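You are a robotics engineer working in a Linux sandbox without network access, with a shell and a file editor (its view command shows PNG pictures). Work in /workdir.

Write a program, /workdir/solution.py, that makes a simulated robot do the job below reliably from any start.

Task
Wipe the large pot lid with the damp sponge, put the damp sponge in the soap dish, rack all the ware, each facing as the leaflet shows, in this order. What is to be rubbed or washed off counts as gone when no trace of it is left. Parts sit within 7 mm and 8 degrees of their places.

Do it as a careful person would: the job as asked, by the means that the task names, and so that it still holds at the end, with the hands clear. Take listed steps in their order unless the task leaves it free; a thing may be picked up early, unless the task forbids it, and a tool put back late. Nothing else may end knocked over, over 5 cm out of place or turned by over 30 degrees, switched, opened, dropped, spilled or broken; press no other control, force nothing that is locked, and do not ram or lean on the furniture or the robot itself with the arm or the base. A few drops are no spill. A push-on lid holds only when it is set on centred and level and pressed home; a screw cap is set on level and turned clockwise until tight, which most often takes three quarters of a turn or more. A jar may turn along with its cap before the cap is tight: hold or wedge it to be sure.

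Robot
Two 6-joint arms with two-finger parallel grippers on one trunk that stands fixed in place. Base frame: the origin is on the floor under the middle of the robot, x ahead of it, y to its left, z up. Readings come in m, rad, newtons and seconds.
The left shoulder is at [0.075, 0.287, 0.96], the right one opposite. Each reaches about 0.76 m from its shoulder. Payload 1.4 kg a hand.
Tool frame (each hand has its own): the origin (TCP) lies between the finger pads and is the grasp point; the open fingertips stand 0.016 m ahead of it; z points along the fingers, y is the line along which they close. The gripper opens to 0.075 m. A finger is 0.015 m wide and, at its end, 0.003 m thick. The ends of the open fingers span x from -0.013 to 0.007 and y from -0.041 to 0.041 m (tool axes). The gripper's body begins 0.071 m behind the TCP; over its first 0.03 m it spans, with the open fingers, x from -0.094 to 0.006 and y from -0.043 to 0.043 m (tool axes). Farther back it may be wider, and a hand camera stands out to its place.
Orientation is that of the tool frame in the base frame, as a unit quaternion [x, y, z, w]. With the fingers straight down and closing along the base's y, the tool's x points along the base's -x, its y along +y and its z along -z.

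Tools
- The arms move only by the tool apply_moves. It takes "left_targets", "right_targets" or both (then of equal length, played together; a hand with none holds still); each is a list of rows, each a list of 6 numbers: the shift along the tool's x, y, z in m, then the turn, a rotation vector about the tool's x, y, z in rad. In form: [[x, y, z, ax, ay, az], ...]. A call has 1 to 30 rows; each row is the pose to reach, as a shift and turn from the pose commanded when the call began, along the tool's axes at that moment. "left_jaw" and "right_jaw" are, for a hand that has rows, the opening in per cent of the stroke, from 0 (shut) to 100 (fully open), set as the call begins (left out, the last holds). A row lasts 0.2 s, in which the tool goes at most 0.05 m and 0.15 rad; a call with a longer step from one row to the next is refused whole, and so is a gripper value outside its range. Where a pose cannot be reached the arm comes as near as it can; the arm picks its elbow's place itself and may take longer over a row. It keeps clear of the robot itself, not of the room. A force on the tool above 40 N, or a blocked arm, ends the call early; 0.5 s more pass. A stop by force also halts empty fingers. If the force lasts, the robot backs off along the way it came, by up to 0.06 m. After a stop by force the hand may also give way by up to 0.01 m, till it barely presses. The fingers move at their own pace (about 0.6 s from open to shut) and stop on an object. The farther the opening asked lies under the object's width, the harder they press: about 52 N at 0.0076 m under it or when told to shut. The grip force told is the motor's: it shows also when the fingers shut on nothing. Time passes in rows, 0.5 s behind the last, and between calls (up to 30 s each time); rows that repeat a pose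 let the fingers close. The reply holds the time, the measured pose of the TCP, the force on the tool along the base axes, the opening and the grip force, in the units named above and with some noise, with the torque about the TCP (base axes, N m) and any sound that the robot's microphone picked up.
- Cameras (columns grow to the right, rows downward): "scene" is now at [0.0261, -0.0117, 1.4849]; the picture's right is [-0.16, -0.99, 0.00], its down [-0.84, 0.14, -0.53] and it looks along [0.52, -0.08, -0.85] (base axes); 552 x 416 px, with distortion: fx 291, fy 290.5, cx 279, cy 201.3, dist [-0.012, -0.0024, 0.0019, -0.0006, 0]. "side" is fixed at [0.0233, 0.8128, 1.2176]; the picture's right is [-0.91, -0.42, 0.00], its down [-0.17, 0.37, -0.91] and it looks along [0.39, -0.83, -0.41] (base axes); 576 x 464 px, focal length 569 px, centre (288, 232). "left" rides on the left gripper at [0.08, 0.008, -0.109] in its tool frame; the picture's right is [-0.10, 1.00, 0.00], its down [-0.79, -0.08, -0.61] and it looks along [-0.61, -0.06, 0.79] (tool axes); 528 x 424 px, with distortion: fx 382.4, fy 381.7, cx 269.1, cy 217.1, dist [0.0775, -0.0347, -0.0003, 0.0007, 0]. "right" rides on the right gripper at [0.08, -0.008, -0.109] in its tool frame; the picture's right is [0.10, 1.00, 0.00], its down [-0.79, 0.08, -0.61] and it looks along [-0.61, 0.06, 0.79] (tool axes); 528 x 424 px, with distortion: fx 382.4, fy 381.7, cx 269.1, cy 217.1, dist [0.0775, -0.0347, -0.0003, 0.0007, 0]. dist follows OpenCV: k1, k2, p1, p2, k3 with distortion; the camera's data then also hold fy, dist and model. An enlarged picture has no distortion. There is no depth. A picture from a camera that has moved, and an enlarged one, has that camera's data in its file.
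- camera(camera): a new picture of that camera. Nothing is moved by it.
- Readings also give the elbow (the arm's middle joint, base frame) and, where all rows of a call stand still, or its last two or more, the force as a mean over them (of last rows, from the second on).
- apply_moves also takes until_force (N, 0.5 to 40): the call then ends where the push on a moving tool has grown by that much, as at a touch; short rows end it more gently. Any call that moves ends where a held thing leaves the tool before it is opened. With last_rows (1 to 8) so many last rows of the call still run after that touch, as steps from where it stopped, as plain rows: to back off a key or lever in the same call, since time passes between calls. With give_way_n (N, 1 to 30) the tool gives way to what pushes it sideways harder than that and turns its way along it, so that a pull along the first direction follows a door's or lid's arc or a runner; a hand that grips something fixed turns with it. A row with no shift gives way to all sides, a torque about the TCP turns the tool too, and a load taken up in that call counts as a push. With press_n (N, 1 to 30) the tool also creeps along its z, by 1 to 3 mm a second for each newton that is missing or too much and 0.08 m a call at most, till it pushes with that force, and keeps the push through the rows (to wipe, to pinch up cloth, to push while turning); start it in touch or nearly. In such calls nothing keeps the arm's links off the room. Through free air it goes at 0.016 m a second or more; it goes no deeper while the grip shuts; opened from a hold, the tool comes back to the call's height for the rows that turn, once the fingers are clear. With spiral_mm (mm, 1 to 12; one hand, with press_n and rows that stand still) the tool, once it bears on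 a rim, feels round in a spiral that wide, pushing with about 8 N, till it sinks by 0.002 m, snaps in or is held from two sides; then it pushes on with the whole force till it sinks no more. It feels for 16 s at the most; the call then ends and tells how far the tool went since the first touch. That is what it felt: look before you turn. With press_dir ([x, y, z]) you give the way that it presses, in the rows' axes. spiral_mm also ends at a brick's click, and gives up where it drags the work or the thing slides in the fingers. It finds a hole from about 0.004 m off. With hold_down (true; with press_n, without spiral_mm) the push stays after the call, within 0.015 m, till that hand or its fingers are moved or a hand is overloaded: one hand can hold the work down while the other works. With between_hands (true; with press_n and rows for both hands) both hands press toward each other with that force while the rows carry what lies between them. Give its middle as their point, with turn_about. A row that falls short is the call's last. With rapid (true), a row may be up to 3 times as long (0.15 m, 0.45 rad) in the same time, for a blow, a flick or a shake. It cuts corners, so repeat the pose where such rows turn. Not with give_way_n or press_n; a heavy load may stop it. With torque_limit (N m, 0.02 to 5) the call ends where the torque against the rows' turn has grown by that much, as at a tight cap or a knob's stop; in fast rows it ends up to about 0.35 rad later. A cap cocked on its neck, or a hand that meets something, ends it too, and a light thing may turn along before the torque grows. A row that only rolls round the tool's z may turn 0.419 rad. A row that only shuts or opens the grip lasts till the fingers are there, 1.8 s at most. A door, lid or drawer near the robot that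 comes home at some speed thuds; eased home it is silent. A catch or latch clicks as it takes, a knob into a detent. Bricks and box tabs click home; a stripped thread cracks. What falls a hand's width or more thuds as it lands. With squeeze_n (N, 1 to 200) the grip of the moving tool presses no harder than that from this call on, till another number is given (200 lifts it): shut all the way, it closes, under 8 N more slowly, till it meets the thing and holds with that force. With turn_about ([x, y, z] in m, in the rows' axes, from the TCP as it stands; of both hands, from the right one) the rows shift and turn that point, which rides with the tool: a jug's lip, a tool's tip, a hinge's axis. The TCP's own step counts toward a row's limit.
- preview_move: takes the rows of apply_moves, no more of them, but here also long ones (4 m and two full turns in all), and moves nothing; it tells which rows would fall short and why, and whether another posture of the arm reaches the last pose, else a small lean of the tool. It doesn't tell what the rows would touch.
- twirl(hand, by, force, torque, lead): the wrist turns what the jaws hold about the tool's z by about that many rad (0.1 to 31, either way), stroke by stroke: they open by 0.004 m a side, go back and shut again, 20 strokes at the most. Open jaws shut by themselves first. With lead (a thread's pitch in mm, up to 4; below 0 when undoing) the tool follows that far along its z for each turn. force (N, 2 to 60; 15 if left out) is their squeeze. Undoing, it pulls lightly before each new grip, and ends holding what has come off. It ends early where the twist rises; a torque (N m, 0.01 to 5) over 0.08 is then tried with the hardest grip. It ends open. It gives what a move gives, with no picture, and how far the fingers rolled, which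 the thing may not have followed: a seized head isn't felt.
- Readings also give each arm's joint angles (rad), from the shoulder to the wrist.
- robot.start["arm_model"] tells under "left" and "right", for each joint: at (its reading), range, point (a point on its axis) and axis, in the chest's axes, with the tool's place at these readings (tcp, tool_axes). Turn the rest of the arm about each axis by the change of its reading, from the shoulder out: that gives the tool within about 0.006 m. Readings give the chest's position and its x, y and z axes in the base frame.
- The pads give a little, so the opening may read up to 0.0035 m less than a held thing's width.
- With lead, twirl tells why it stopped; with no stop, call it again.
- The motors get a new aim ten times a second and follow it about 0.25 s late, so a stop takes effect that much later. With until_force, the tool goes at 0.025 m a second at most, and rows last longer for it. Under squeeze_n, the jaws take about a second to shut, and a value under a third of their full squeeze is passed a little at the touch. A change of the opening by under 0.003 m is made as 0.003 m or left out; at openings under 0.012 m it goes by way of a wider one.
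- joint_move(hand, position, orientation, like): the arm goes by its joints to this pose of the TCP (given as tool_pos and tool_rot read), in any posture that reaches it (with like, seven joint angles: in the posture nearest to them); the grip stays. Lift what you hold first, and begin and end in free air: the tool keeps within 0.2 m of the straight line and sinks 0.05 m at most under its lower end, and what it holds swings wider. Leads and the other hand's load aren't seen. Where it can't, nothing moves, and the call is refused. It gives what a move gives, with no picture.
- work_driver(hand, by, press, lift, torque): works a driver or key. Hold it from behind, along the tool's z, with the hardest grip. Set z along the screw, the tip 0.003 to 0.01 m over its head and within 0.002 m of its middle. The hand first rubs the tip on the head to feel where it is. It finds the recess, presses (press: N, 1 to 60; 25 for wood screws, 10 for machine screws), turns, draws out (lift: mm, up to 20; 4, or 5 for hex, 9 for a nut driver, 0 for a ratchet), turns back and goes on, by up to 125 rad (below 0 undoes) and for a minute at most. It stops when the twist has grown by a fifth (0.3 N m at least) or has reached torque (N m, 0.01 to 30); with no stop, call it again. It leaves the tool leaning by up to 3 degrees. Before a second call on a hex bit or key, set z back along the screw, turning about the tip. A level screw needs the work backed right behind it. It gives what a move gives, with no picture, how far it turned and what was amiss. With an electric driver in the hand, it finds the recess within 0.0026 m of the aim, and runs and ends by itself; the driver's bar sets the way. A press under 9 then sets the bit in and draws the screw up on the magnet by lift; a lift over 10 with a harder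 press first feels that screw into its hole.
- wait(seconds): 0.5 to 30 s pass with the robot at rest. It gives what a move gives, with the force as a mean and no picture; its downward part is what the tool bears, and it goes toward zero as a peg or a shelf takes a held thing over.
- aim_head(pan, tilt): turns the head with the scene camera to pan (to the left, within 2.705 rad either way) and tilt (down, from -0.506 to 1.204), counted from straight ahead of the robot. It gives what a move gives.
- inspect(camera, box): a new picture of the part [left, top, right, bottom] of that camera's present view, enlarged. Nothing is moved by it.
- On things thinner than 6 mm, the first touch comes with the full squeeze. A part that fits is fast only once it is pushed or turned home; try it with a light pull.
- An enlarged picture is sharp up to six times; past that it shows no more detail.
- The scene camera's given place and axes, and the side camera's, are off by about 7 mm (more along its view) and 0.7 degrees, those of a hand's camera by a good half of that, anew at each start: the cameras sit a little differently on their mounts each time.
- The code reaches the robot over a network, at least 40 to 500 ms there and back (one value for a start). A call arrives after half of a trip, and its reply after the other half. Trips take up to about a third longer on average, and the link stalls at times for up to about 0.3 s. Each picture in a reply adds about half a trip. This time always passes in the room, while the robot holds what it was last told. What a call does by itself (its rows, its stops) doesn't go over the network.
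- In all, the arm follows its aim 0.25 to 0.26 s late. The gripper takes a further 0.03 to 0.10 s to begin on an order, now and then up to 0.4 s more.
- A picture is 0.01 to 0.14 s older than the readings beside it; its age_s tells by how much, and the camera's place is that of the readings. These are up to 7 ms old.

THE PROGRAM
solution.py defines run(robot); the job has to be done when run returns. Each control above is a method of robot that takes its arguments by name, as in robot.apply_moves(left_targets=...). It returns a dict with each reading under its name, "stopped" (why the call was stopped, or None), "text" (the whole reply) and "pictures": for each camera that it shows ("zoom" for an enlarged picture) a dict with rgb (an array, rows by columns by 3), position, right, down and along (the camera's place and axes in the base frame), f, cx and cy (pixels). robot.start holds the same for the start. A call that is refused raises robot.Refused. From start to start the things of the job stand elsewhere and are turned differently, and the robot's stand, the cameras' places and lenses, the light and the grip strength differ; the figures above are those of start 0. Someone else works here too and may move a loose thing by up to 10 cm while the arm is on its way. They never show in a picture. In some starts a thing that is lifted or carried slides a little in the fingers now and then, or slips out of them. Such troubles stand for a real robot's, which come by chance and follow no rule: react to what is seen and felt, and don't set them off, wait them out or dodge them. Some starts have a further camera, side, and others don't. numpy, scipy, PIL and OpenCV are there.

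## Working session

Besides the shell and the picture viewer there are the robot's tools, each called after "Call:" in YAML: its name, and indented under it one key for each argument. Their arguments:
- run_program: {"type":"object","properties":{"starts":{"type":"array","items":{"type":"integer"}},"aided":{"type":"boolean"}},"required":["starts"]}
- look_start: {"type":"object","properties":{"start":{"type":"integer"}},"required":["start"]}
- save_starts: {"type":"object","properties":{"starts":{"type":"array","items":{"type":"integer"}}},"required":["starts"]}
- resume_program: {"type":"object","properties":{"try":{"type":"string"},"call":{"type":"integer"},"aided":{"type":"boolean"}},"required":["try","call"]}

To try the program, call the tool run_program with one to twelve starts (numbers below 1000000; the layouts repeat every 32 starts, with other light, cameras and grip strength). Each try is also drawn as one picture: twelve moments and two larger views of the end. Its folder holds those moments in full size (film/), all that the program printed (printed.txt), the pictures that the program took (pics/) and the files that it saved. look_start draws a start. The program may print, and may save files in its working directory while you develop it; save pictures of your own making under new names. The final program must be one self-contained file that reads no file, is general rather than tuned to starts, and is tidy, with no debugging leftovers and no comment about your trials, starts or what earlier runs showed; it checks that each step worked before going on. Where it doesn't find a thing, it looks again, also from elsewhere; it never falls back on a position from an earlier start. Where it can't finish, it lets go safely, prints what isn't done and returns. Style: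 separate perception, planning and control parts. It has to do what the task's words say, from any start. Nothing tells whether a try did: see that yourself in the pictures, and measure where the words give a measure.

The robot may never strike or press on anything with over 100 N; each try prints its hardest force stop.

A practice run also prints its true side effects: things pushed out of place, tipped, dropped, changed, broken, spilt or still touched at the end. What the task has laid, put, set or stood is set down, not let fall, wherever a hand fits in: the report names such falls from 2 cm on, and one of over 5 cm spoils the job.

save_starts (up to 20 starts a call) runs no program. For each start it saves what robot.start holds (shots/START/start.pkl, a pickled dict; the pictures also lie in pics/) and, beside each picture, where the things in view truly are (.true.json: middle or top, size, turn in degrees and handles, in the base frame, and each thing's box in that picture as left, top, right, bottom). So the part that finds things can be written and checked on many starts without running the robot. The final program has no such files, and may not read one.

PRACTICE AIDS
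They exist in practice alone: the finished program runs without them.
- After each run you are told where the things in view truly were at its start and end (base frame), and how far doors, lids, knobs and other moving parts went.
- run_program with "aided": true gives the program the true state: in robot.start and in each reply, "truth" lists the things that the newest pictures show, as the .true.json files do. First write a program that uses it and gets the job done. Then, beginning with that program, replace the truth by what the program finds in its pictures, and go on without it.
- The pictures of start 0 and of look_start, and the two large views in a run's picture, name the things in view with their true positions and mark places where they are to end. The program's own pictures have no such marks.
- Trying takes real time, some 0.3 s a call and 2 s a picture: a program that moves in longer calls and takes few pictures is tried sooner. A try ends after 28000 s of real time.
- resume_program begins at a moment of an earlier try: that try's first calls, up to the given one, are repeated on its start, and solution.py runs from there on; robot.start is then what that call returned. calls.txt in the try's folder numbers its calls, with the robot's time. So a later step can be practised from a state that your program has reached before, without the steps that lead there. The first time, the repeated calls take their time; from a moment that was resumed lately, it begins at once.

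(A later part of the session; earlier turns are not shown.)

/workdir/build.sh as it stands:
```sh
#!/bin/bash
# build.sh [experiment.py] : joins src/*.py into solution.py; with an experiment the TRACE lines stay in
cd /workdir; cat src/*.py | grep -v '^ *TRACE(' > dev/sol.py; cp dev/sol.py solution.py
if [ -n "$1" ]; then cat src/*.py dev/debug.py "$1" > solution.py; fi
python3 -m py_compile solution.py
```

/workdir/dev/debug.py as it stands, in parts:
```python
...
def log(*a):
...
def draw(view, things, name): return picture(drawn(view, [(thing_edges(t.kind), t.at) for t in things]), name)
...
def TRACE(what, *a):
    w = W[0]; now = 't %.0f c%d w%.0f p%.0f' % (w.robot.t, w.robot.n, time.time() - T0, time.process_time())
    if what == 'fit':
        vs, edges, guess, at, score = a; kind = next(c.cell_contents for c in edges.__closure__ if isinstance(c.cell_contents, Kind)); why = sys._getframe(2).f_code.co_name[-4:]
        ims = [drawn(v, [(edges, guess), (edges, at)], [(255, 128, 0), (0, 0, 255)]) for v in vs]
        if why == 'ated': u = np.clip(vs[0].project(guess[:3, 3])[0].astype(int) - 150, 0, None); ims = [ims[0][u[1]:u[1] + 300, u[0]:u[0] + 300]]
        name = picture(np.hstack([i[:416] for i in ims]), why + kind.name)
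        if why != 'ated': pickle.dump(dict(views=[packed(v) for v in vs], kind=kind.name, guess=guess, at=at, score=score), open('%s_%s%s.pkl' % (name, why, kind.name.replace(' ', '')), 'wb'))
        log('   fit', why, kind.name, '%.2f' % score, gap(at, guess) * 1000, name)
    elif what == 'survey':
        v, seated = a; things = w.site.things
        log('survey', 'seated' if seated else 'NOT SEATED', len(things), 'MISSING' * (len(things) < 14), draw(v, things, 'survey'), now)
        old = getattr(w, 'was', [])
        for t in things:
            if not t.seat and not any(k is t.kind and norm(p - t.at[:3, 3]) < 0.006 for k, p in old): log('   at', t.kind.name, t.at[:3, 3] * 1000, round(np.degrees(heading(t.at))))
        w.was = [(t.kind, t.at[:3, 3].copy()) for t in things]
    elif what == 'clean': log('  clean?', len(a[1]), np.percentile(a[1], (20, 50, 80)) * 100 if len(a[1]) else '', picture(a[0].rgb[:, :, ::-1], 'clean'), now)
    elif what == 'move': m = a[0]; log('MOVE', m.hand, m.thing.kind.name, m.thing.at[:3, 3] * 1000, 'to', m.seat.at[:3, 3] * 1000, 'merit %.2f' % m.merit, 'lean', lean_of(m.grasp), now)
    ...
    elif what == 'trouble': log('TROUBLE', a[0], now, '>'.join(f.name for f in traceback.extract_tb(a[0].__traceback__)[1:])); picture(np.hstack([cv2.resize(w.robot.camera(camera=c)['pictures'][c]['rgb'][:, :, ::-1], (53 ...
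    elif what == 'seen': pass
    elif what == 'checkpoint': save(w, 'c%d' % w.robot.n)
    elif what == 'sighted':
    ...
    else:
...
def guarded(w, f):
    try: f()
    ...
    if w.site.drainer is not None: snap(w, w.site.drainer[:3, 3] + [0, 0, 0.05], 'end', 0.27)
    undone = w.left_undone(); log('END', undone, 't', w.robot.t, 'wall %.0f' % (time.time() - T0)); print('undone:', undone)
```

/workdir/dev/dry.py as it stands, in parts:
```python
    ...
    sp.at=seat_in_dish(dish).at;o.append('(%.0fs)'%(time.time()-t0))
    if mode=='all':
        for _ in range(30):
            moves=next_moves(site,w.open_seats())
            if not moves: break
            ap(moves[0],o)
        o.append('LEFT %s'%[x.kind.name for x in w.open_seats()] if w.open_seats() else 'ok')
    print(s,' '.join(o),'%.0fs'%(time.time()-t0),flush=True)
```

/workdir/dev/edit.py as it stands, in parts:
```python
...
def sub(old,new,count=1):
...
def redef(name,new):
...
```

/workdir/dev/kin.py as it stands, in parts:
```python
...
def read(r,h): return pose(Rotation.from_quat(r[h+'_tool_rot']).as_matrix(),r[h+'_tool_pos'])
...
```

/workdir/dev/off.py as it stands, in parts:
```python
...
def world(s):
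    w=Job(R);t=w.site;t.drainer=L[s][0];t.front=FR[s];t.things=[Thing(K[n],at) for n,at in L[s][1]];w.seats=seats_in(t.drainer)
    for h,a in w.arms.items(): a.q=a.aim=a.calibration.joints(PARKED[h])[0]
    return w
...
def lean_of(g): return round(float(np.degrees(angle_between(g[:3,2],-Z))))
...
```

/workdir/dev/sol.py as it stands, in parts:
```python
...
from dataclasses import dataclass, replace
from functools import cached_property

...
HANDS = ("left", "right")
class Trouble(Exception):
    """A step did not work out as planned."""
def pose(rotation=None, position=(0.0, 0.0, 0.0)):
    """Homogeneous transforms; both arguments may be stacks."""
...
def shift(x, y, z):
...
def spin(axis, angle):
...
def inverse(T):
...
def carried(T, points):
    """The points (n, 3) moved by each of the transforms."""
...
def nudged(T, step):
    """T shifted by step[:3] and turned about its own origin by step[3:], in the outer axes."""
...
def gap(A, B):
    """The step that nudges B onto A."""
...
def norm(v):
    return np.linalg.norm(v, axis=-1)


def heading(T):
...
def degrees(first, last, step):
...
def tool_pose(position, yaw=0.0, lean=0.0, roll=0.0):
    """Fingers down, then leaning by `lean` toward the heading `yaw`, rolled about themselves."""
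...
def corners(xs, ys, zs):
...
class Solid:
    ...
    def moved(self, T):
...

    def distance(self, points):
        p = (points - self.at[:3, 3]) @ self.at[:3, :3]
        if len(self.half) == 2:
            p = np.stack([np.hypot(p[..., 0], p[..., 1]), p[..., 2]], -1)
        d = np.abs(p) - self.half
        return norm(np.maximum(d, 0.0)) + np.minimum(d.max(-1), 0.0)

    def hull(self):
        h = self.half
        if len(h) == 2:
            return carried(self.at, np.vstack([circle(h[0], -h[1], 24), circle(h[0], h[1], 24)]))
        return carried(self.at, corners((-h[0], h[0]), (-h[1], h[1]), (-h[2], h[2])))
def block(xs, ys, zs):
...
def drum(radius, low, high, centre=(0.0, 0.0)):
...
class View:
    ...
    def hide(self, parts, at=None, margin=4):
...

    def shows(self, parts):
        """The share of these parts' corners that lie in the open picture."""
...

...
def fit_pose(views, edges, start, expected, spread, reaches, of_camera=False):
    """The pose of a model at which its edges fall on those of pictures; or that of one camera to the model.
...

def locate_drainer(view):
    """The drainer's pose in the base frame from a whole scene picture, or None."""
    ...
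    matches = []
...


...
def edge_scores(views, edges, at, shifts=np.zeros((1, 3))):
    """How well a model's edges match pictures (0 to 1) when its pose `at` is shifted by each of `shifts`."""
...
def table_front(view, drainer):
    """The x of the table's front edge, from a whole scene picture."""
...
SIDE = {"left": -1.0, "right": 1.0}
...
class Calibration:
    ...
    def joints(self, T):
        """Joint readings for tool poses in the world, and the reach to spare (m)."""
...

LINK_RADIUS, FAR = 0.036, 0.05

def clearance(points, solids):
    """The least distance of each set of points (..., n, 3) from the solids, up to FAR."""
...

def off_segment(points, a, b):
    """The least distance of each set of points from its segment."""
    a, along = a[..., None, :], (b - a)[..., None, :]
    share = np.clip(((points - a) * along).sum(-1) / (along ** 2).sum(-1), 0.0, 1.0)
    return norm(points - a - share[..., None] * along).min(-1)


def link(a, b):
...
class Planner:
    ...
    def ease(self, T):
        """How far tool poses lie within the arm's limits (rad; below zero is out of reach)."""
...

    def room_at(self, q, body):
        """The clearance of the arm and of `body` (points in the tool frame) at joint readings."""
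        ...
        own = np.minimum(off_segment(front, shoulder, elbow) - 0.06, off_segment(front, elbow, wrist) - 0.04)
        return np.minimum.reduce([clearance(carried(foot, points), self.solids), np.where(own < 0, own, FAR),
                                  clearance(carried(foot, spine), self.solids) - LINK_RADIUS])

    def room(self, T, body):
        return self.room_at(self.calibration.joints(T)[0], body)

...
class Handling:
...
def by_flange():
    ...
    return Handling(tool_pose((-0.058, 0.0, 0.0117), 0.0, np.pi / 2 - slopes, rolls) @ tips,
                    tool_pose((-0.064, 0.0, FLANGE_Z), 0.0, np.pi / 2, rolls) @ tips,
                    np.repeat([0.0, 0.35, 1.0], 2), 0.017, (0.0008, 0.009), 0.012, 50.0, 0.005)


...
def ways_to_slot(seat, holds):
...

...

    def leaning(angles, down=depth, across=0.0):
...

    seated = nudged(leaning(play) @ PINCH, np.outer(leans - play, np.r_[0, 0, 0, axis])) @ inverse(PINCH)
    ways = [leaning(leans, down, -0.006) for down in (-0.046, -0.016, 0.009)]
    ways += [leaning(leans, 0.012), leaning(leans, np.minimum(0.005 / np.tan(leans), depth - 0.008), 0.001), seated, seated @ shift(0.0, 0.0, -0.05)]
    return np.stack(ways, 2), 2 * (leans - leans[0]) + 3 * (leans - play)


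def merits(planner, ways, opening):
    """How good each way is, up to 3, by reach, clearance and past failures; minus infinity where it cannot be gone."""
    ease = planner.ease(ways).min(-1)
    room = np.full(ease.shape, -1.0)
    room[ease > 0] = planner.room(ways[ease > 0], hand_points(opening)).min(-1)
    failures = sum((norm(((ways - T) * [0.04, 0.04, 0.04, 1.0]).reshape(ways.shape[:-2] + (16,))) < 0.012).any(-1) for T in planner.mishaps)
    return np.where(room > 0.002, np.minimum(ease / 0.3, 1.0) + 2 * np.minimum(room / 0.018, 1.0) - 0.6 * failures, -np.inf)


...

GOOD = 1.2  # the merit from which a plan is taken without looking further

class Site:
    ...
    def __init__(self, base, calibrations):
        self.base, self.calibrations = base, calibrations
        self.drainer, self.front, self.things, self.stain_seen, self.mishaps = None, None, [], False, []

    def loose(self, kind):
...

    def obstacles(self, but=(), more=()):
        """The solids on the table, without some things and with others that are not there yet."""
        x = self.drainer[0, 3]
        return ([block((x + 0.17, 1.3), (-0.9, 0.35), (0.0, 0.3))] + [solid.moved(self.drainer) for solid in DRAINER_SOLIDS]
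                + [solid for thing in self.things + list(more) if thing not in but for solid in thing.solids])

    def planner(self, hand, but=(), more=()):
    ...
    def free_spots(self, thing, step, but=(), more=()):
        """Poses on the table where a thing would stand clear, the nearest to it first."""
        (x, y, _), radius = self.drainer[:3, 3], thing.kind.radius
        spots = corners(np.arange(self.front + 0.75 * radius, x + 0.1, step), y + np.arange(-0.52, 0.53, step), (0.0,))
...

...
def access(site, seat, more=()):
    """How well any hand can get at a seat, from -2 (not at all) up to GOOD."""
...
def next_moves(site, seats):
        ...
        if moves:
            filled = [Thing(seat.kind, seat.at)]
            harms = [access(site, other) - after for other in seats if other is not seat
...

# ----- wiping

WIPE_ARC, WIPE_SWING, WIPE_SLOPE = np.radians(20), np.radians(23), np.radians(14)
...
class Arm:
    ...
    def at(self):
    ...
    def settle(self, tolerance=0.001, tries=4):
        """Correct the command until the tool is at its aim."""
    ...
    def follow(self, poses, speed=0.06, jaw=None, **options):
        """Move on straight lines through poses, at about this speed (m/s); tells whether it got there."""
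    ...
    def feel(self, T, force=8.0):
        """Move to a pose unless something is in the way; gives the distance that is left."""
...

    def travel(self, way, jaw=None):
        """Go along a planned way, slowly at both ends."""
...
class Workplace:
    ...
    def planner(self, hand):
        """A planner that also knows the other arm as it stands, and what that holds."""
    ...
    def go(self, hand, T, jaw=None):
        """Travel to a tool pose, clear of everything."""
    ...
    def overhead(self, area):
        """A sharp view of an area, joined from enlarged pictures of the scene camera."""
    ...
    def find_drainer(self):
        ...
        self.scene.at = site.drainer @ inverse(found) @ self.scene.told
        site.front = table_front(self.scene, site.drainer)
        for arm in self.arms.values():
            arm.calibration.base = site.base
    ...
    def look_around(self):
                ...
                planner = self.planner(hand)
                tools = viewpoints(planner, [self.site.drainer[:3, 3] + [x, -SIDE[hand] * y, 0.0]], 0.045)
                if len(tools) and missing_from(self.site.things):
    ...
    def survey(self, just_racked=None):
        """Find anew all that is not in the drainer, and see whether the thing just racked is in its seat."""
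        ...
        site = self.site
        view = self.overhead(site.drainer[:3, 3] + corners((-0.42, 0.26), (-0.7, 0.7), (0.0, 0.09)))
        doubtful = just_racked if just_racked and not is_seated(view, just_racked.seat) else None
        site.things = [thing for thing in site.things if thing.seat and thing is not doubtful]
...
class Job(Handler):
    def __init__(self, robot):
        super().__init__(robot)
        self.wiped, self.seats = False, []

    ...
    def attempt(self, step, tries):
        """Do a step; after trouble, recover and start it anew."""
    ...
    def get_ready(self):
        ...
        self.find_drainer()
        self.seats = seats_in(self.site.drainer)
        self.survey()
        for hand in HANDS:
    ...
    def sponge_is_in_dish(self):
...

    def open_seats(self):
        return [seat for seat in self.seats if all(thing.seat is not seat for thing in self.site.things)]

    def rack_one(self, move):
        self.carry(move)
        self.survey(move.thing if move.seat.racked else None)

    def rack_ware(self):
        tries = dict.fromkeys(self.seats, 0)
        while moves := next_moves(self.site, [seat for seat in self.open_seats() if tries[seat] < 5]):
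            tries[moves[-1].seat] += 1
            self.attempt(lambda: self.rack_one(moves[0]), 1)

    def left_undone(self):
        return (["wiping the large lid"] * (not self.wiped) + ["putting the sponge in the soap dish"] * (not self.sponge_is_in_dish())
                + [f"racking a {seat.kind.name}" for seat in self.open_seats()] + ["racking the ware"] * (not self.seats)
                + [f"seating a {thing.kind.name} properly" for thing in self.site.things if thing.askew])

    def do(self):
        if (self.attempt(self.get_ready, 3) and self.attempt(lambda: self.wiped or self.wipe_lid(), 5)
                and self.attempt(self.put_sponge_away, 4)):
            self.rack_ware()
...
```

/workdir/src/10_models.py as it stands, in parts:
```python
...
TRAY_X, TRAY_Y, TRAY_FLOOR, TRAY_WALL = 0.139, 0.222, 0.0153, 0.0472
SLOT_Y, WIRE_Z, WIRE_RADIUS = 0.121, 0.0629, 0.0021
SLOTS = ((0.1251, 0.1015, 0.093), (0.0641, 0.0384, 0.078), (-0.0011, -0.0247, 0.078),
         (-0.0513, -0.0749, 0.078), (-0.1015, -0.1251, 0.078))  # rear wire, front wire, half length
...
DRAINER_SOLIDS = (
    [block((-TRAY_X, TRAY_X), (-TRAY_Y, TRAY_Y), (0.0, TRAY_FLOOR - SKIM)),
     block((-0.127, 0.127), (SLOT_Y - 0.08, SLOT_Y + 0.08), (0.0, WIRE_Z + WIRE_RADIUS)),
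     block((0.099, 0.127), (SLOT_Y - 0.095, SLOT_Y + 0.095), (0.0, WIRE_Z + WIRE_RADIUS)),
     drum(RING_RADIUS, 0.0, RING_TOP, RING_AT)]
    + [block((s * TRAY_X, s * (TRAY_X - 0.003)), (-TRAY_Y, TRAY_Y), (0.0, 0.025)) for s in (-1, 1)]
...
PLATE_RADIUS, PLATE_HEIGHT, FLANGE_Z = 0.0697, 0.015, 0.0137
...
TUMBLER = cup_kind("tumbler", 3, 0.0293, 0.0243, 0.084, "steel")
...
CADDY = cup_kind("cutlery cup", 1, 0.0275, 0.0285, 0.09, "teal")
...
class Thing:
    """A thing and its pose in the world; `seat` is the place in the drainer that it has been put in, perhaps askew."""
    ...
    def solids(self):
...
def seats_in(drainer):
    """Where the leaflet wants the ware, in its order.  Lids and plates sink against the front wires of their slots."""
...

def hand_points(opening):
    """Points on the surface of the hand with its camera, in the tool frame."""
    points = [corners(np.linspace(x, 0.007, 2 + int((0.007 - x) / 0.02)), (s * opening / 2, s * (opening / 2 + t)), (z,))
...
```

View /workdir/pics/m.png

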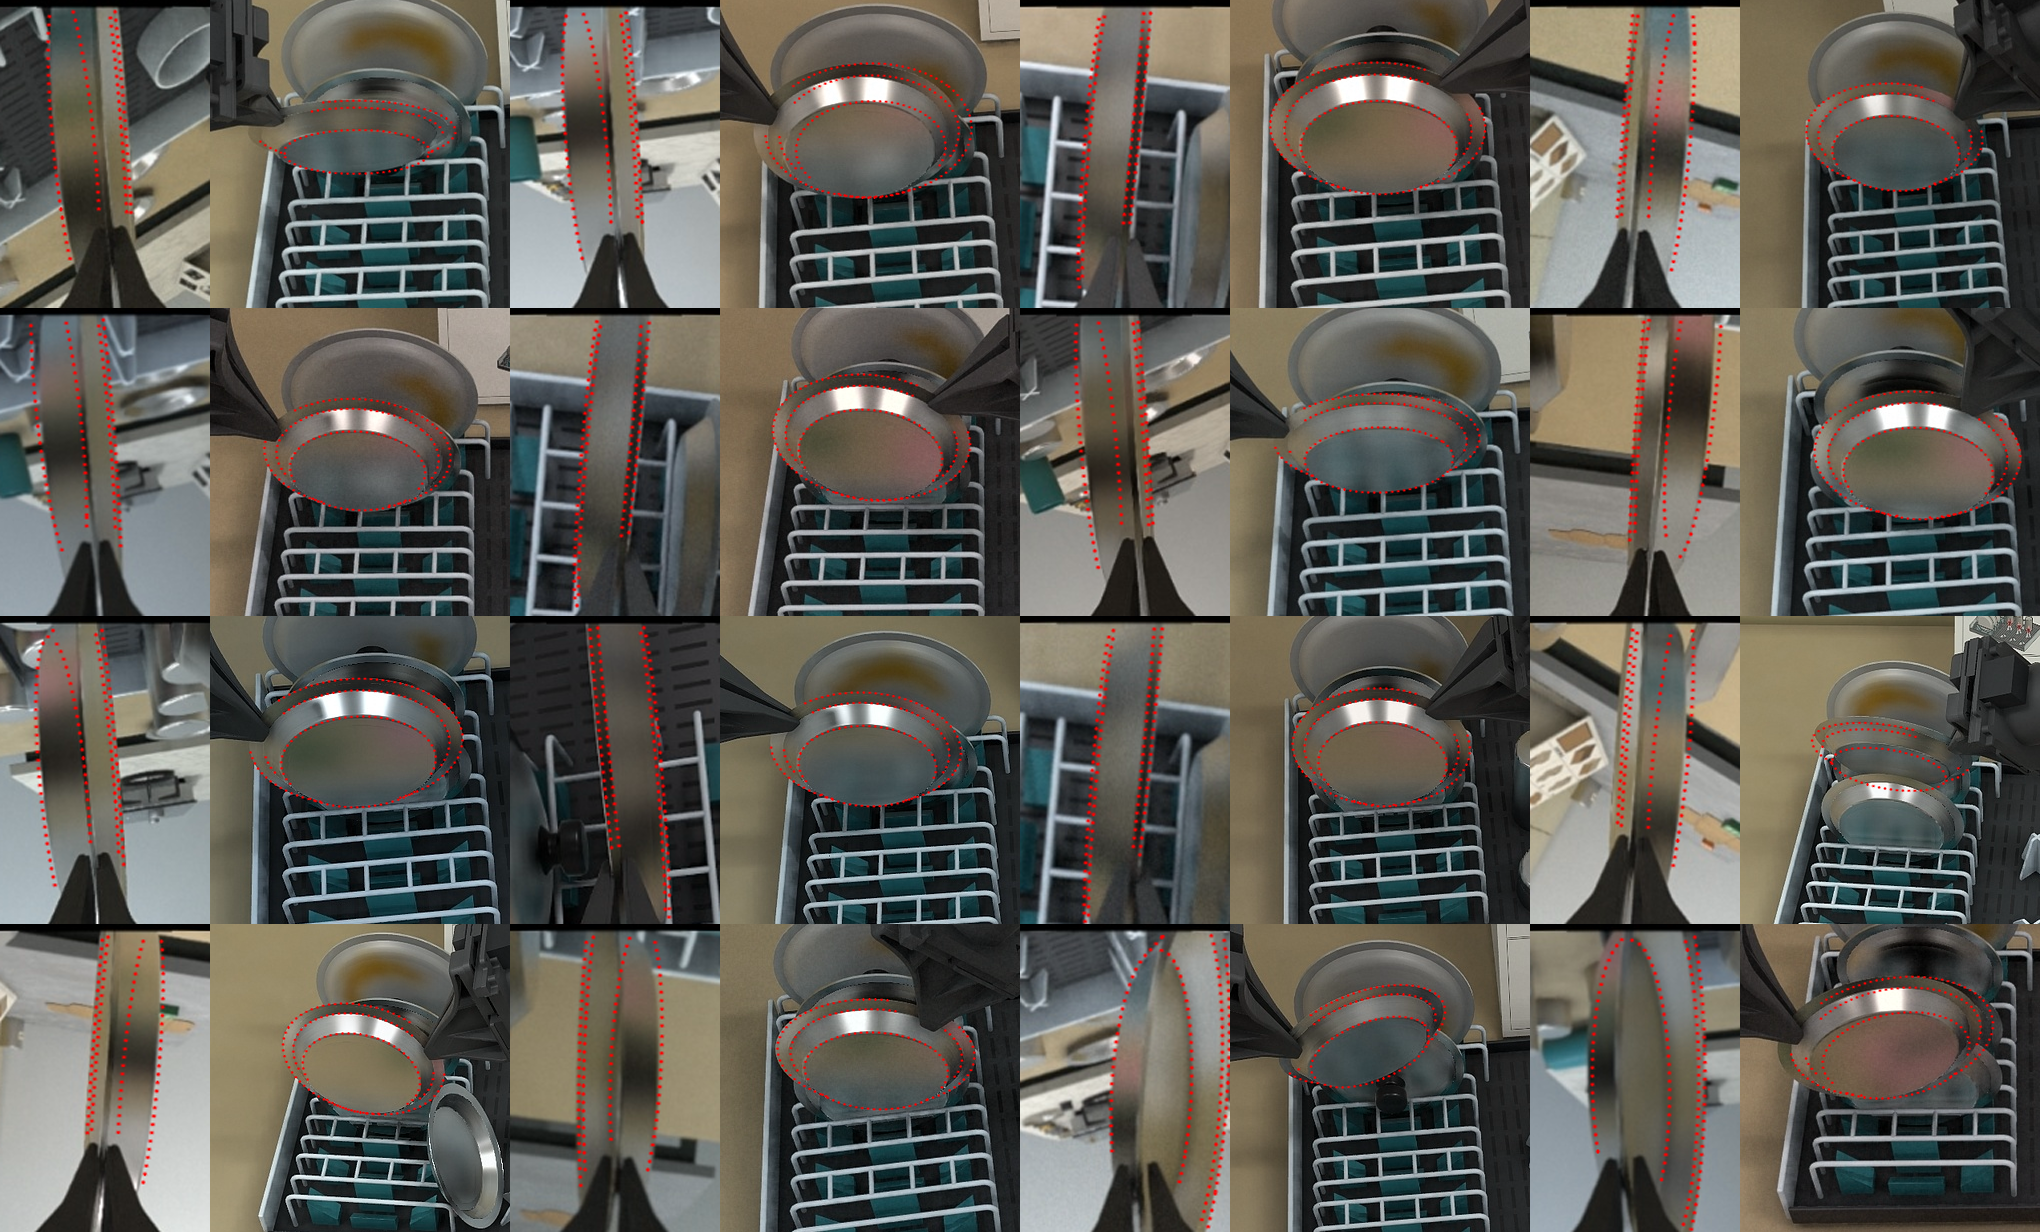

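```bash
cd /workdir/dev; cat > p2.py <<'E'
from edit import *
sub('tool_pose((-0.064, 0.0, FLANGE_Z)','tool_pose((-0.0615, 0.0, FLANGE_Z)')
sub('''    ways = [leaning(leans, down, -0.006) for down in (-0.046, -0.016, 0.009)]
    ways += [leaning(leans, 0.012), leaning(leans, np.minimum(0.005 / np.tan(leans), depth - 0.008), 0.001), seated, seated @ shift(0.0, 0.0, -0.05)]
''','''    free = np.clip(0.005 / np.tan(leans), 0.017, depth - 0.008)
    ways = [leaning(leans, down, -0.006) for down in (-0.046, -0.016, 0.01)]
    ways += [leaning(leans, np.minimum(free, 0.022)), leaning(leans, free), seated, seated @ shift(0.0, 0.0, -0.05)]
''')
sub('''    def obstacles(self, but=(), more=()):
        """The solids on the table, without some things and with others that are not there yet."""
        x = self.drainer[0, 3]
        return ([block((x + 0.17, 1.3), (-0.9, 0.35), (0.0, 0.3))] + [solid.moved(self.drainer) for solid in DRAINER_SOLIDS]
                + [solid for thing in self.things + list(more) if thing not in but for solid in thing.solids])
''','''    def open_seats(self):
        return [seat for seat in self.seats if all(thing.seat is not seat for thing in self.things)]

    def move_drainer(self, at):
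        moved, self.drainer = at @ inverse(self.drainer), at
        for seat in self.seats:
            seat.at, seat.rest = moved @ seat.at, moved @ seat.rest
        for thing in self.things:
            thing.at = thing.seat.rest if thing.seat else thing.at

    def obstacles(self, but=(), more=()):
        """The solids on the table, without some things and with others that are not there yet.

        What stands behind the drainer is left alone, and cups that could topple get a wide berth.
        """
        things = [thing for thing in self.things + list(more) if thing not in but]
        berths = [drum(thing.kind.radius + 0.002, 0.03, thing.kind.height + 0.005).moved(thing.at)
                  for thing in things if thing.kind in (TUMBLER, CADDY) and not thing.seat]
        return ([block((self.middle[0] + 0.17, 1.3), (-0.9, 0.35), (0.0, 0.3))] + [solid.moved(self.drainer) for solid in DRAINER_SOLIDS]
                + berths + [solid for thing in things for solid in thing.solids])
''')
sub('''        self.drainer, self.front, self.things, self.stain_seen, self.mishaps = None, None, [], False, []
''','''        self.drainer, self.middle, self.front = None, None, None  # its pose, its first place, the x of the table's edge
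        self.things, self.seats, self.stain_seen, self.mishaps = [], [], False, []
''')
sub('(x, y, _), radius = self.drainer[:3, 3], thing.kind.radius','(x, y, _), radius = self.middle, thing.kind.radius')
sub('filled = [Thing(seat.kind, seat.at)]','filled = [Thing(seat.kind, seat.rest, seat)]')
sub('GOOD = 1.2 ','GOOD = 1.7 ')
sub('''# ----- wiping
''','''# ----- drawing the drainer nearer

HOOK = np.array([SLOTS[-1][1], SLOT_Y, WIRE_Z])  # where the fingers pull
PULL_TURN = SLOT_Y / 0.026  # how far the drainer then turns as its middle slides (rad per m)


def plan_pull(site):
    """How far the hook has to be drawn for all seats to be well within reach; the drainer's middle goes 35 mm at most."""
    options, racked = [], [Thing(seat.kind, inverse(site.drainer) @ seat.rest, seat) for seat in site.seats[:len(SLOTS)]]
    outline_ = carried(shift(0.0, 0.0, 0.006), corners(np.linspace(-TRAY_X, TRAY_X, 20), np.linspace(-TRAY_Y, TRAY_Y, 32), (0.0,)))
    for pull in np.arange(0.0, 0.0351 - norm(site.drainer[:3, 3] - site.middle), 0.007):
        trial = copy(site)
        trial.drainer, trial.things = site.drainer @ shift(-pull, 0.0, 0.0) @ spin(Z, PULL_TURN * pull), []
        if pull and clearance(carried(trial.drainer, outline_), [solid for thing in site.things for solid in thing.solids]) < 0.008:
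            break
        filled = [replace(thing, at=trial.drainer @ thing.at) for thing in racked]
        worst = min(access(trial, seat, filled[:k]) for k, seat in enumerate(seats_in(trial.drainer)))
        options.append((worst - 5 * pull - 0.25 * (pull > 0), pull * (1 + PULL_TURN * SLOT_Y)))
        if worst == GOOD:
            break
    return max(options, default=(0.0, 0.0))[1]


def way_to_pull(site, distance):
    """The hand and its poses (above, behind the wire, drawn back, above) that draw the hook by this distance."""
    leans = np.repeat(degrees(0, 30, 6), 2)
    hooked = tool_pose(HOOK + [0.011, 0.0, 0.0], 0.0, leans, np.resize([np.pi / 2, -np.pi / 2], len(leans))) @ shift(0.0, 0.0, 0.003)
    ways = site.drainer @ shift(np.array([0.0, 0.0, -1.0, -1.0]) * (distance + 0.003), 0.0, np.array([0.06, 0.0, 0.0, 0.06])) @ hooked[:, None]
    scores = np.array([merits(site.planner(hand), ways[:, [0, 3]], 0.0) + 3 * np.minimum(site.planner(hand).ease(ways).min(-1), 0.2)
                       for hand in HANDS]) - leans
    side, best = np.unravel_index(scores.argmax(), scores.shape)
    if scores.max() < 0.5:
        raise Trouble("no hand gets at the drainer to draw it nearer")
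    return HANDS[side], ways[best]


# ----- wiping
''')
sub('''def locate_drainer(view):''','''def sight_drainer_from_above(view, expected):
    """The drainer's pose on the table, where it may have slid."""
    def fitted(at):
        return fit_pose([view], drainer_edges, at, at, (0.02, 0.02, 1e-5, 1e-5, 1e-5, 0.1), (6, 4, 3, 2, 2))

    fits = [fitted(expected)]
    if fits[0].share < 0.8:
        steps, guesses = np.arange(-0.1, 0.1, 0.0025), expected @ spin(Z, degrees(-16, 16, 1))
        scores = np.array([edge_scores([view], drainer_edges, at, corners(steps, steps, (0.0,))) for at in guesses])
        fits += [fitted(pose(None, corners(steps, steps, (0.0,))[scores[k].argmax()]) @ guesses[k]) for k in np.argsort(-scores.max(1))[:4]]
    best = max(fits, key=lambda fit: fit.share)
    return best.at if best.share > 0.65 else expected


def locate_drainer(view):''')
sub('''        site.front = table_front(self.scene, site.drainer)
''','''        site.middle, site.front, site.seats = site.drainer[:3, 3], table_front(self.scene, site.drainer), seats_in(site.drainer)
''')
sub('''        view = self.overhead(site.drainer[:3, 3] + corners((-0.42, 0.26), (-0.7, 0.7), (0.0, 0.09)))
''','''        view = self.overhead(site.middle + corners((-0.42, 0.26), (-0.7, 0.7), (0.0, 0.09)))
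        racked = [part for thing in site.things if thing.seat for part in thing.parts]
        site.move_drainer(sight_drainer_from_above(view.without(racked), site.drainer))
''')
sub('[self.site.drainer[:3, 3] + [x, -SIDE[hand] * y, 0.0]]','[self.site.middle + [x, -SIDE[hand] * y, 0.0]]')
sub('''    def shows(self, parts):''','''    def without(self, parts, margin=4):
        """The same picture with these parts masked out."""
        view = copy(self)
        view.hidden = self.hidden.copy()
        view.hide(parts, margin=margin)
        return view

    def shows(self, parts):''')
sub('''        self.wiped, self.seats = False, []''','''        self.wiped = False''')
sub('''        self.seats = seats_in(self.site.drainer)
''','')
redef('left_undone','''
    def left_undone(self):
        site = self.site
        return (["wiping the large lid"] * (not self.wiped) + ["putting the sponge in the soap dish"] * (not self.sponge_is_in_dish())
                + [f"racking a {seat.kind.name}" for seat in site.open_seats()] + ["racking the ware"] * (not site.seats)
                + [f"seating a {thing.kind.name} properly" for thing in site.things if thing.askew])
''')
sub('''    def open_seats(self):
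        return [seat for seat in self.seats if all(thing.seat is not seat for thing in self.site.things)]
''','''    def draw_drainer_near(self):
        """Where the far seats are at the edge of the arms' reach, hook the drainer's front wire and slide it a little nearer."""
        distance = plan_pull(self.site)
        TRACE("pull", distance)
        if distance > 0.005:
            hand, way = way_to_pull(self.site, distance)
            arm = self.arms[hand]
            self.go(hand, way[0], 0.0)
            arm.settle()
            if arm.feel(way[1]) > 0.008:
                raise Trouble("the fingers do not get behind the drainer's wire")
            arm.drag(way[2])
            arm.follow([nudged(arm.at, np.r_[0.006 * self.site.drainer[:3, 0], 0, 0, 0])], 0.03)
            arm.follow([shift(0.0, 0.0, 0.06) @ arm.at], 0.04)
            self.survey()
''')
sub('[seat for seat in self.open_seats() if tries[seat] < 5]','[seat for seat in self.site.open_seats() if tries[seat] < 5]')
sub('''        tries = dict.fromkeys(self.seats, 0)
''','''        self.attempt(self.draw_drainer_near, 2)
        tries = dict.fromkeys(self.site.seats, 0)
''')
sub('''    def travel(self, way, jaw=None):''','''    def drag(self, T):
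        """Pull something along until the tool is at a pose; the aim runs ahead as far as the soft arm trails it."""
        along = gap(T, self.at)[:3] / norm(gap(T, self.at)[:3])
        for ahead in np.arange(0.0, 0.04, 0.004):
            if gap(T, self.at)[:3] @ along < 0.002 or not self.follow([pose(None, ahead * along) @ T], 0.025, until_force=20.0):
                return

    def travel(self, way, jaw=None):''')
E
python3 p2.py && cd .. && ./build.sh && cd dev && python3 - <<'E'
import re
s=open('off.py').read().replace("w.seats=seats_in(t.drainer)","t.seats=seats_in(t.drainer);t.middle=t.drainer[:3,3]");open('off.py','w').write(s)
s=open('dry.py').read().replace("w.open_seats()","site.open_seats()").replace("    if mode=='all':\n","""    if mode=='all':
        d=plan_pull(site)
        if d>0:
            try: h,wy=way_to_pull(site,d);o.append('PULL%.0f%s/%d'%(d*1000,h[0],lean_of(wy[0])))
            except Trouble: o.append('PULLFAIL')
            p=d/(1+PULL_TURN*SLOT_Y);site.move_drainer(site.drainer@shift(-p,0,0)@spin(Z,PULL_TURN*p))
""");open('dry.py','w').write(s)
s=open('debug.py').read().replace("    elif what == 'seen': pass","    elif what == 'seen': pass\n    elif what == 'pull': log('PULL', a[0], now)").replace("draw(v, things, 'survey'), now)","draw(v, things, 'survey'), 'drainer', (w.site.drainer[:2, 3] - w.site.middle[:2]) * 1000, '%.1f' % np.degrees(heading(w.site.drainer)), now)");open('debug.py','w').write(s)
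E
export OMP_NUM_THREADS=1; (timeout 570 python3 dry.py all 0 1 2 3 4 5 6 7 8 9 10 11 12 13 14 15 > d0.txt 2>&1 &); timeout 570 python3 dry.py all 16 17 19 20 21 22 23 24 25 26 27 28 29 30 31 > d1.txt 2>&1; sleep 5; cat d0.txt d1.txt | cut -c1-330
```

```text
0 W2.7@37,21/-105/30 Llid>:l3.0 grip2.8 rest spon>:r1.6 (5s) Llid:l2.5 Slid:l2.2 plat:l2.2 tumb:r2.8 tumb:r2.8 tumb:r2.7 bowl:r2.7 bowl:r2.3 plat:r2.2 plat:r2.2 bowl:r2.0 cutl:r2.6 ok 201s
1 W2.0@41,27/-105/30 spon>:l2.2 Llid>:l2.6 spon>:l2.2 grip1.9 rest spon>:l1.7 (3s) Llid:l2.5 tumb:l2.5 tumb:r2.6 tumb:r2.6 bowl:r2.7 Slid>:l2.0 Slid:l2.3 plat:l1.8 plat>:r2.0 plat:l2.1 plat:r1.5 cutl:r1.4 bowl:r2.3 bowl:r2.0 ok 127s
2 W2.6@36,31/-105/30 Llid>:l3.0 grip2.8 rest spon>:l1.6 (2s) Llid:l3.0 tumb:l2.6 tumb:r2.7 tumb:r2.7 bowl:r2.7 bowl:r2.3 bowl:r2.0 cutl:r2.1 Slid>:l2.1 Slid:l2.3 plat:l2.1 plat:r2.2 plat:r2.2 ok 82s
3 W2.0@37,33/-105/30 Llid>:l3.0 spon>:l2.0 grip1.6 rest spon>:l1.6 (2s) Llid:l3.0 tumb:l2.7 tumb:r2.7 tumb:r2.7 bowl:r2.7 bowl:r2.3 bowl:r2.0 cutl:r2.1 Slid>:l1.5 Slid:l2.3 plat:l2.1 plat:r2.1 plat:r2.1 ok 73s
16 W2.6@41,26/-105/30 Llid>:l3.0 spon>:l2.2 grip1.9 rest spon>:l1.3 (3s) PULL55l/30 Llid:l2.4 tumb:r2.6 tumb:r2.6 tumb:r2.5 bowl:r2.7 bowl:r2.3 bowl:r2.0 cutl:r1.8 Slid>:l2.1 Slid:r2.0 plat:l2.2 plat:r2.1 plat:r2.2 ok 124s
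17 W2.6@40,27/-105/30 Llid>:l3.0 grip2.8 rest spon>:l1.6 (2s) Llid:l2.8 Slid:l2.2 plat:l2.1 tumb:r2.7 tumb:r2.7 tumb:r2.7 bowl:r2.7 plat>:r2.1 plat:l2.2 plat:r2.2 bowl:r2.3 bowl:r2.0 cutl:r2.6 ok 154s
19 W2.6@33,27/-105/30 Llid>:l3.0 grip2.8 rest spon>:l1.5 (3s) Llid:l3.0 Slid:l2.2 plat:l2.2 tumb:r2.8 tumb:r2.8 tumb:r2.9 bowl:r2.7 bowl:r2.3 bowl:r2.0 plat:r2.0 plat:r2.2 cutl:r2.7 ok 171s
```

```bash
cd /workdir/dev; pkill -f dry.py; export OMP_NUM_THREADS=1; python3 -m cProfile -o prof.out dry.py all 2 | cut -c1-50; python3 -c "
import pstats;pstats.Stats('prof.out').sort_stats('cumtime').print_stats(26)" | tail -30 | cut -c1-130; top -bn1 | head -12 | tail -6
```

```text
2 W2.6@36,31/-105/30 Llid>:l3.0 grip2.8 rest spon>

   ncalls  tottime  percall  cumtime  percall filename:lineno(function)
    387/1    0.005    0.000   99.844   99.844 {built-in method builtins.exec}
        1    0.001    0.001   99.844   99.844 dry.py:1(<module>)
       14    0.009    0.001   95.603    6.829 /workdir/dev/sol.py:1425(next_moves)
     3551    0.148    0.000   94.944    0.027 /workdir/dev/sol.py:1265(merits)
     3554    0.028    0.000   90.203    0.025 /workdir/dev/sol.py:1081(room)
     3554    1.397    0.000   88.942    0.025 /workdir/dev/sol.py:1069(room_at)
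5998/3017    0.124    0.000   77.910    0.026 /workdir/dev/sol.py:1274(ways_to_seat)
     7120    3.854    0.001   69.612    0.010 /workdir/dev/sol.py:1014(clearance)
      124    0.106    0.001   49.564    0.400 /workdir/dev/sol.py:1369(prospects)
       45    0.001    0.000   49.137    1.092 /workdir/dev/sol.py:1389(plan_moves)
      310    0.020    0.000   48.809    0.157 /workdir/dev/sol.py:1413(access)
  1802419   36.365    0.000   36.365    0.000 {method 'reduce' of 'numpy.ufunc' objects}
      115    0.003    0.000   35.048    0.305 /workdir/dev/sol.py:1385(direct_move)
5296/4817    0.008    0.000   33.941    0.007 {built-in method builtins.max}
2078/1626    0.002    0.000   33.938    0.021 /workdir/dev/sol.py:1361(best_of)
4520/3311    0.002    0.000   33.935    0.010 /workdir/dev/sol.py:1362(<genexpr>)
    40378    9.765    0.000   33.406    0.001 /workdir/dev/sol.py:128(distance)
      147    0.000    0.000   33.048    0.225 /workdir/dev/sol.py:1391(<genexpr>)
   397829    0.888    0.000   21.263    0.000 /workdir/dev/sol.py:135(hull)
   453368    0.210    0.000   18.385    0.000 {method 'max' of 'numpy.ndarray' objects}
   590455    4.381    0.000   16.488    0.000 /workdir/dev/sol.py:106(circle)
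   446250    0.444    0.000   15.197    0.000 /workdir/dev/sol.py:80(norm)
     7108    5.916    0.001   13.457    0.002 /workdir/dev/sol.py:1026(off_segment)


  PID USER      PR  NI    VIRT    RES    SHR S  %CPU  %MEM     TIME+ COMMAND
    1 root      10 -10   63140  12924  10052 S   0.0   0.3   0:13.24 process_a+
    2 root      20   0       0      0      0 S   0.0   0.0   0:00.00 kthreadd
    3 root      20   0       0      0      0 S   0.0   0.0   0:00.00 pool_work+
    4 root       0 -20       0      0      0 I   0.0   0.0   0:00.00 kworker/R+
    5 root       0 -20       0      0      0 I   0.0   0.0   0:00.00 kworker/R+
```

```bash
cd /workdir/dev; cat > p3.py <<'E'
from edit import *
sub('''    return np.linalg.norm(v, axis=-1)''','''    return np.sqrt(np.einsum("...i,...i->...", v, v))''')
redef('distance','''
    def distance(self, points):
        x, y, z = (points @ axis - self.at[:3, 3] @ axis for axis in self.at[:3, :3].T)
        beyond = [np.abs(c) - h for c, h in zip((x, y, z) if len(self.half) == 3 else (np.sqrt(x * x + y * y), z), self.half)]
        return np.sqrt(sum(np.maximum(d, 0.0) ** 2 for d in beyond)) + np.minimum(reduce(np.maximum, beyond), 0.0)

    @cached_property
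    def bounds(self):
        reach = np.abs(self.at[:3, :3]) @ np.r_[self.half[0], self.half][-3:]
        return self.at[:3, 3] - reach, self.at[:3, 3] + reach
''')
sub('from functools import cached_property','from functools import cached_property, reduce')
redef('clearance','''
def clearance(points, solids, far=FAR):
    """The least distance of each set of points (..., n, 3) from the solids, up to `far`."""
    sets = points.reshape((-1,) + points.shape[-2:])
    columns, least = np.ascontiguousarray(sets.swapaxes(1, 2)), np.full(len(sets), far)
    low, high = np.reshape([solid.bounds for solid in solids], (-1, 2, 1, 3)).swapaxes(0, 1)
    apart = norm(np.maximum(np.maximum(low - columns.max(2), columns.min(2) - high), 0.0))
    for k in np.flatnonzero((apart < far).any(1)):
        near = apart[k] < least
        least[near] = np.minimum(least[near], solids[k].distance(sets[near].reshape(-1, 3)).reshape(-1, sets.shape[1]).min(1))
    return least.reshape(points.shape[:-2])
''')
redef('off_segment','''
def off_segment(points, a, b):
    """The least distance of each set of points from its segment."""
    points, along = points - a[..., None, :], (b - a)[..., None, :]
    share = np.clip(points @ along.swapaxes(-1, -2) / norm(along)[..., None] ** 2, 0.0, 1.0)
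    return norm(points - share * along).min(-1)
''')
sub('LINK_RADIUS, FAR = 0.036, 0.05','LINK_RADIUS, FAR = 0.036, 0.046')
sub('clearance(carried(foot, spine), self.solids) - LINK_RADIUS','clearance(carried(foot, spine), self.solids, far + LINK_RADIUS) - LINK_RADIUS')
sub('clearance(carried(foot, points), self.solids), np.where(own < 0, own, FAR)','clearance(carried(foot, points), self.solids, far), np.where(own < 0, own, far)')
sub('def room_at(self, q, body):','def room_at(self, q, body, far=FAR):')
sub('''    def room(self, T, body):
        return self.room_at(self.calibration.joints(T)[0], body)''','''    def room(self, T, body, far=FAR):
        return self.room_at(self.calibration.joints(T)[0], body, far)''')
sub('''    ease = planner.ease(ways).min(-1)
    room = np.full(ease.shape, -1.0)
    room[ease > 0] = planner.room(ways[ease > 0], hand_points(opening)).min(-1)
''','''    ease, body, ample = planner.ease(ways).min(-1), hand_points(opening), 0.018
    room = np.where(ease > 0, ample, 0.0)
    for stretch in (ways[..., -3:, :, :], ways[..., :-3, :, :]):
        if stretch[room > 0.002].size:
            room[room > 0.002] = np.minimum(room[room > 0.002], planner.room(stretch[room > 0.002], body, ample).min(-1))
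''')
sub('2 * np.minimum(room / 0.018, 1.0)','2 * room / ample')
E
python3 p3.py && cd .. && ./build.sh && cd dev; export OMP_NUM_THREADS=1; python3 -m cProfile -o prof.out dry.py all 2 | cut -c1-350; python3 -c "
import pstats;pstats.Stats('prof.out').sort_stats('cumtime').print_stats(26)" | tail -26 | cut -c1-110
```

```text
2 W2.6@36,31/-105/30 Llid>:l3.0 grip2.8 rest spon>:l1.6 (2s) Llid:l3.0 tumb:l2.6 tumb:r2.7 tumb:r2.7 bowl:r2.7 bowl:r2.3 bowl:r2.0 cutl:r2.1 Slid>:l2.1 Slid:l2.3 plat:l2.1 plat:r2.2 plat:r2.2 ok 30s
       14    0.018    0.001   28.061    2.004 /workdir/dev/sol.py:1430(next_moves)
     3551    0.211    0.000   25.194    0.007 /workdir/dev/sol.py:1268(merits)
5998/3017    0.110    0.000   20.719    0.007 /workdir/dev/sol.py:1279(ways_to_seat)
     3555    0.040    0.000   19.851    0.006 /workdir/dev/sol.py:1084(room)
     3555    1.048    0.000   18.279    0.005 /workdir/dev/sol.py:1072(room_at)
      124    0.110    0.001   17.087    0.138 /workdir/dev/sol.py:1374(prospects)
       45    0.001    0.000   16.816    0.374 /workdir/dev/sol.py:1394(plan_moves)
5296/4817    0.008    0.000   12.351    0.003 {built-in method builtins.max}
2078/1626    0.002    0.000   12.347    0.008 /workdir/dev/sol.py:1366(best_of)
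4520/3311    0.002    0.000   12.344    0.004 /workdir/dev/sol.py:1367(<genexpr>)
      115    0.005    0.000   12.203    0.106 /workdir/dev/sol.py:1390(direct_move)
      310    0.020    0.000   11.983    0.039 /workdir/dev/sol.py:1418(access)
      147    0.000    0.000   11.385    0.077 /workdir/dev/sol.py:1396(<genexpr>)
     7110    5.223    0.001    6.760    0.001 /workdir/dev/sol.py:1029(off_segment)
     7122    1.647    0.000    6.494    0.001 /workdir/dev/sol.py:1017(clearance)
     8917    0.335    0.000    5.489    0.001 /workdir/dev/sol.py:976(joints)
     5357    0.202    0.000    4.387    0.001 /workdir/dev/sol.py:1065(ease)
     8917    1.635    0.000    2.996    0.000 /workdir/dev/sol.py:914(backward)
    42119    0.993    0.000    2.637    0.000 /workdir/dev/sol.py:128(distance)
    11208    2.534    0.000    2.570    0.000 /workdir/dev/sol.py:58(carried)
     4082    0.205    0.000    2.472    0.001 /workdir/dev/sol.py:369(hand_points)
    22277    0.325    0.000    1.569    0.000 /workdir/dev/sol.py:80(norm)
    21398    0.294    0.000    1.519    0.000 /workdir/dev/sol.py:968(true_joints)
   139398    0.545    0.000    1.365    0.000 /workdir/dev/sol.py:27(pose)
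```

```bash
cd /workdir/dev; python3 - <<'E'
from edit import *
sub('from functools import cached_property, reduce','from functools import cache, cached_property, reduce')
sub('def hand_points(opening):','@cache\ndef hand_points(opening):')
E
cd ..; ./build.sh; cd dev; export OMP_NUM_THREADS=1; (timeout 570 python3 dry.py all 0 1 3 4 5 6 7 8 9 10 11 12 13 14 15 > d0.txt 2>&1 &); timeout 570 python3 dry.py all 20 21 22 23 24 25 26 27 28 29 30 31 16 17 19 > d1.txt 2>&1; sleep 5; cat d0.txt d1.txt | sed -E 's/ (tumb|bowl):[lr]2\.[0-9]//g; s/@[^ ]*//' | cut -c1-230
```

```text
0 W2.7 Llid>:l3.0 grip2.8 rest spon>:r1.6 (2s) Llid:l2.5 Slid:l2.2 plat:l2.2 plat:r2.2 plat:r2.2 cutl:r2.6 ok 67s
1 W2.0 spon>:l2.2 Llid>:l2.6 spon>:l2.2 grip1.9 rest spon>:l1.7 (1s) Llid:l2.5 Slid>:l2.0 Slid:l2.3 plat:l1.8 plat>:r2.0 plat:l2.1 plat:r1.5 cutl:r1.4 ok 33s
3 W2.0 Llid>:l3.0 spon>:l2.0 grip1.6 rest spon>:l1.6 (1s) Llid:l3.0 cutl:r2.1 Slid>:l1.5 Slid:l2.3 plat:l2.1 plat:r2.1 plat:r2.1 ok 20s
4 W3.0 grip2.8 rest spon>:r1.6 (1s) Llid:l2.8 Slid:l2.2 plat:l2.2 plat:r2.1 plat:r2.2 cutl:r2.7 ok 44s
5 W2.7 Llid>:l3.0 grip2.1 rest spon>:l1.5 (1s) Llid:l2.7 Slid>:l2.2 Slid:l2.3 plat:l2.1 plat:r2.2 plat:r2.2 cutl:r2.6 ok 48s
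6 W2.0 spon>:l2.3 Llid>:l3.0 spon>:l2.2 grip1.9 rest spon>:l1.7 (1s) Llid:l3.0 Slid:l2.2 plat:l2.1 plat>:r2.1 plat:l2.2 plat:r2.0 cutl:r0.6 bowl:r1.9 ok 15s
7 W2.6 Llid>:l3.0 grip2.8 rest spon>:l1.6 (1s) Llid:l3.0 cutl:r2.6 Slid>:l1.3 Slid:l2.3 plat:l2.1 plat:r2.2 plat:r2.1 ok 21s
8 W2.9 spon>:l2.2 grip1.9 rest spon>:l1.6 (1s) Llid:l3.0 Slid:l2.3 plat:l2.1 plat:r2.2 plat>:r2.1 plat:l2.2 cutl:r2.7 ok 41s
9 W2.6 Llid>:l3.0 grip2.8 rest spon>:r2.0 spon>:r1.9 (1s) Llid:l3.0 cutl:r2.7 Slid>:l1.9 Slid:r2.3 plat:l2.2 plat:r2.2 plat:r1.7 ok 25s
10 W2.7 Llid>:l3.0 grip2.4 rest spon>:r1.6 (1s) Llid:l2.8 Slid>:l2.1 Slid:l2.3 plat:l2.2 plat:r2.1 plat:r1.7 cutl:r2.6 ok 38s
11 W2.6 Llid>:l3.0 spon>:l2.1 grip1.9 rest spon>:l1.6 (1s) Llid:l2.8 Slid>:l2.1 Slid:l2.3 plat:l2.1 plat>:r2.1 plat:r2.2 plat:r2.2 cutl:r2.1 ok 42s
20 W2.6 Llid>:l3.0 spon>:l2.0 grip1.9 rest spon>:l1.3 (2s) Llid:l3.0 Slid>:l2.2 Slid:l2.3 plat:l2.2 plat:r2.2 plat>:r2.1 plat:l2.2 cutl:r2.6 ok 40s
21 W2.1 spon>:l2.3 Llid>:l3.0 spon>:l2.2 grip1.9 rest spon>:r1.6 (1s) PULL55l/18 Llid:l2.8 Slid>:l2.1 Slid:l2.3 plat:l2.1 plat:r2.1 plat:r2.1 cutl:r0.3 ok 16s
22 W2.1 spon>:l2.3 Llid>:l3.0 spon>:l2.2 grip1.9 rest spon>:l1.5 (2s) Llid:l3.0 Slid>:l2.1 Slid:l2.3 plat:l2.2 plat:r2.1 plat:r2.2 cutl:r2.6 ok 51s
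23 W2.6 Llid>:l3.0 grip2.5 rest spon>:l1.7 (1s) PULL22l/6 Llid:l2.9 Slid>:l2.2 Slid:l2.3 plat:l1.9 plat>:r2.1 plat:r2.2 plat>:r2.1 plat:r2.2 cutl:r1.9 ok 10s
24 W2.0 spon>:l2.3 Llid>:l2.9 spon>:l2.2 grip1.9 rest spon>:l1.7 (1s) Llid:l3.0 Slid>:l2.1 Slid:l2.3 plat:l2.1 plat:r2.2 plat:r2.2 cutl:r2.6 ok 34s
25 W2.4 Llid>:l3.0 grip2.8 rest spon>:l1.7 (1s) Llid:l3.0 Slid>:l2.2 Slid:l2.3 plat:l2.1 plat:r1.9 plat>:r2.1 plat:l2.2 cutl:r2.6 ok 15s
26 W2.7 Llid>:l3.0 grip2.8 rest spon>:l2.2 spon>:r1.9 (1s) Llid:l2.8 Slid:l2.2 plat:l2.1 plat:r2.1 plat:r2.2 cutl:r2.6 ok 42s
27 W2.0 spon>:l2.3 Llid>:l2.6 spon>:l2.2 grip1.9 rest spon>:l1.7 (1s) Llid:l3.0 cutl:r2.7 Slid>:l2.0 Slid:l2.3 plat:l2.2 plat:r2.2 plat:r1.8 ok 23s
28 W2.9 spon>:l2.2 grip1.9 rest spon>:l1.6 (2s) Llid:l3.0 Slid>:l2.1 Slid:l2.3 plat:l2.2 plat:r1.7 plat:r1.9 cutl:r2.8 ok 18s
29 W2.3 Llid>:l3.0 spon>:l2.1 grip1.9 rest spon>:l1.6 (1s) Llid:l2.2 cutl:r2.1 Slid>:l1.9 Slid:l2.3 plat:l1.9 plat:r2.1 plat:r2.2 ok 22s
30 W2.6 Llid>:l3.0 grip2.8 rest spon>:l1.7 (1s) Llid:l2.4 Slid>:l2.1 Slid:l2.3 plat:l1.7 plat>:r2.1 plat:r2.2 plat>:r2.1 plat:r2.2 cutl:r2.6 ok 9s
31 W2.7 Llid>:l3.0 grip2.0 rest spon>:l1.5 (1s) Llid:l2.2 Slid>:l2.2 Slid:l2.2 plat:l1.9 plat:r2.0 plat:r2.1 cutl:r2.4 ok 4s
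16 W2.6 Llid>:l3.0 spon>:l2.2 grip1.9 rest spon>:l1.3 (1s) PULL55l/30 Llid:l2.4 cutl:r1.8 Slid>:l2.1 Slid:r2.0 plat:l2.2 plat:r2.1 plat:r2.2 ok 25s
17 W2.6 Llid>:l3.0 grip2.8 rest spon>:l1.6 (1s) Llid:l2.8 Slid:l2.2 plat:l2.1 plat>:r2.1 plat:l2.2 plat:r2.2 cutl:r2.6 ok 37s
19 W2.6 Llid>:l3.0 grip2.8 rest spon>:l1.5 (1s) Llid:l3.0 Slid:l2.2 plat:l2.2 plat:r2.0 plat:r2.2 cutl:r2.7 ok 53s
```

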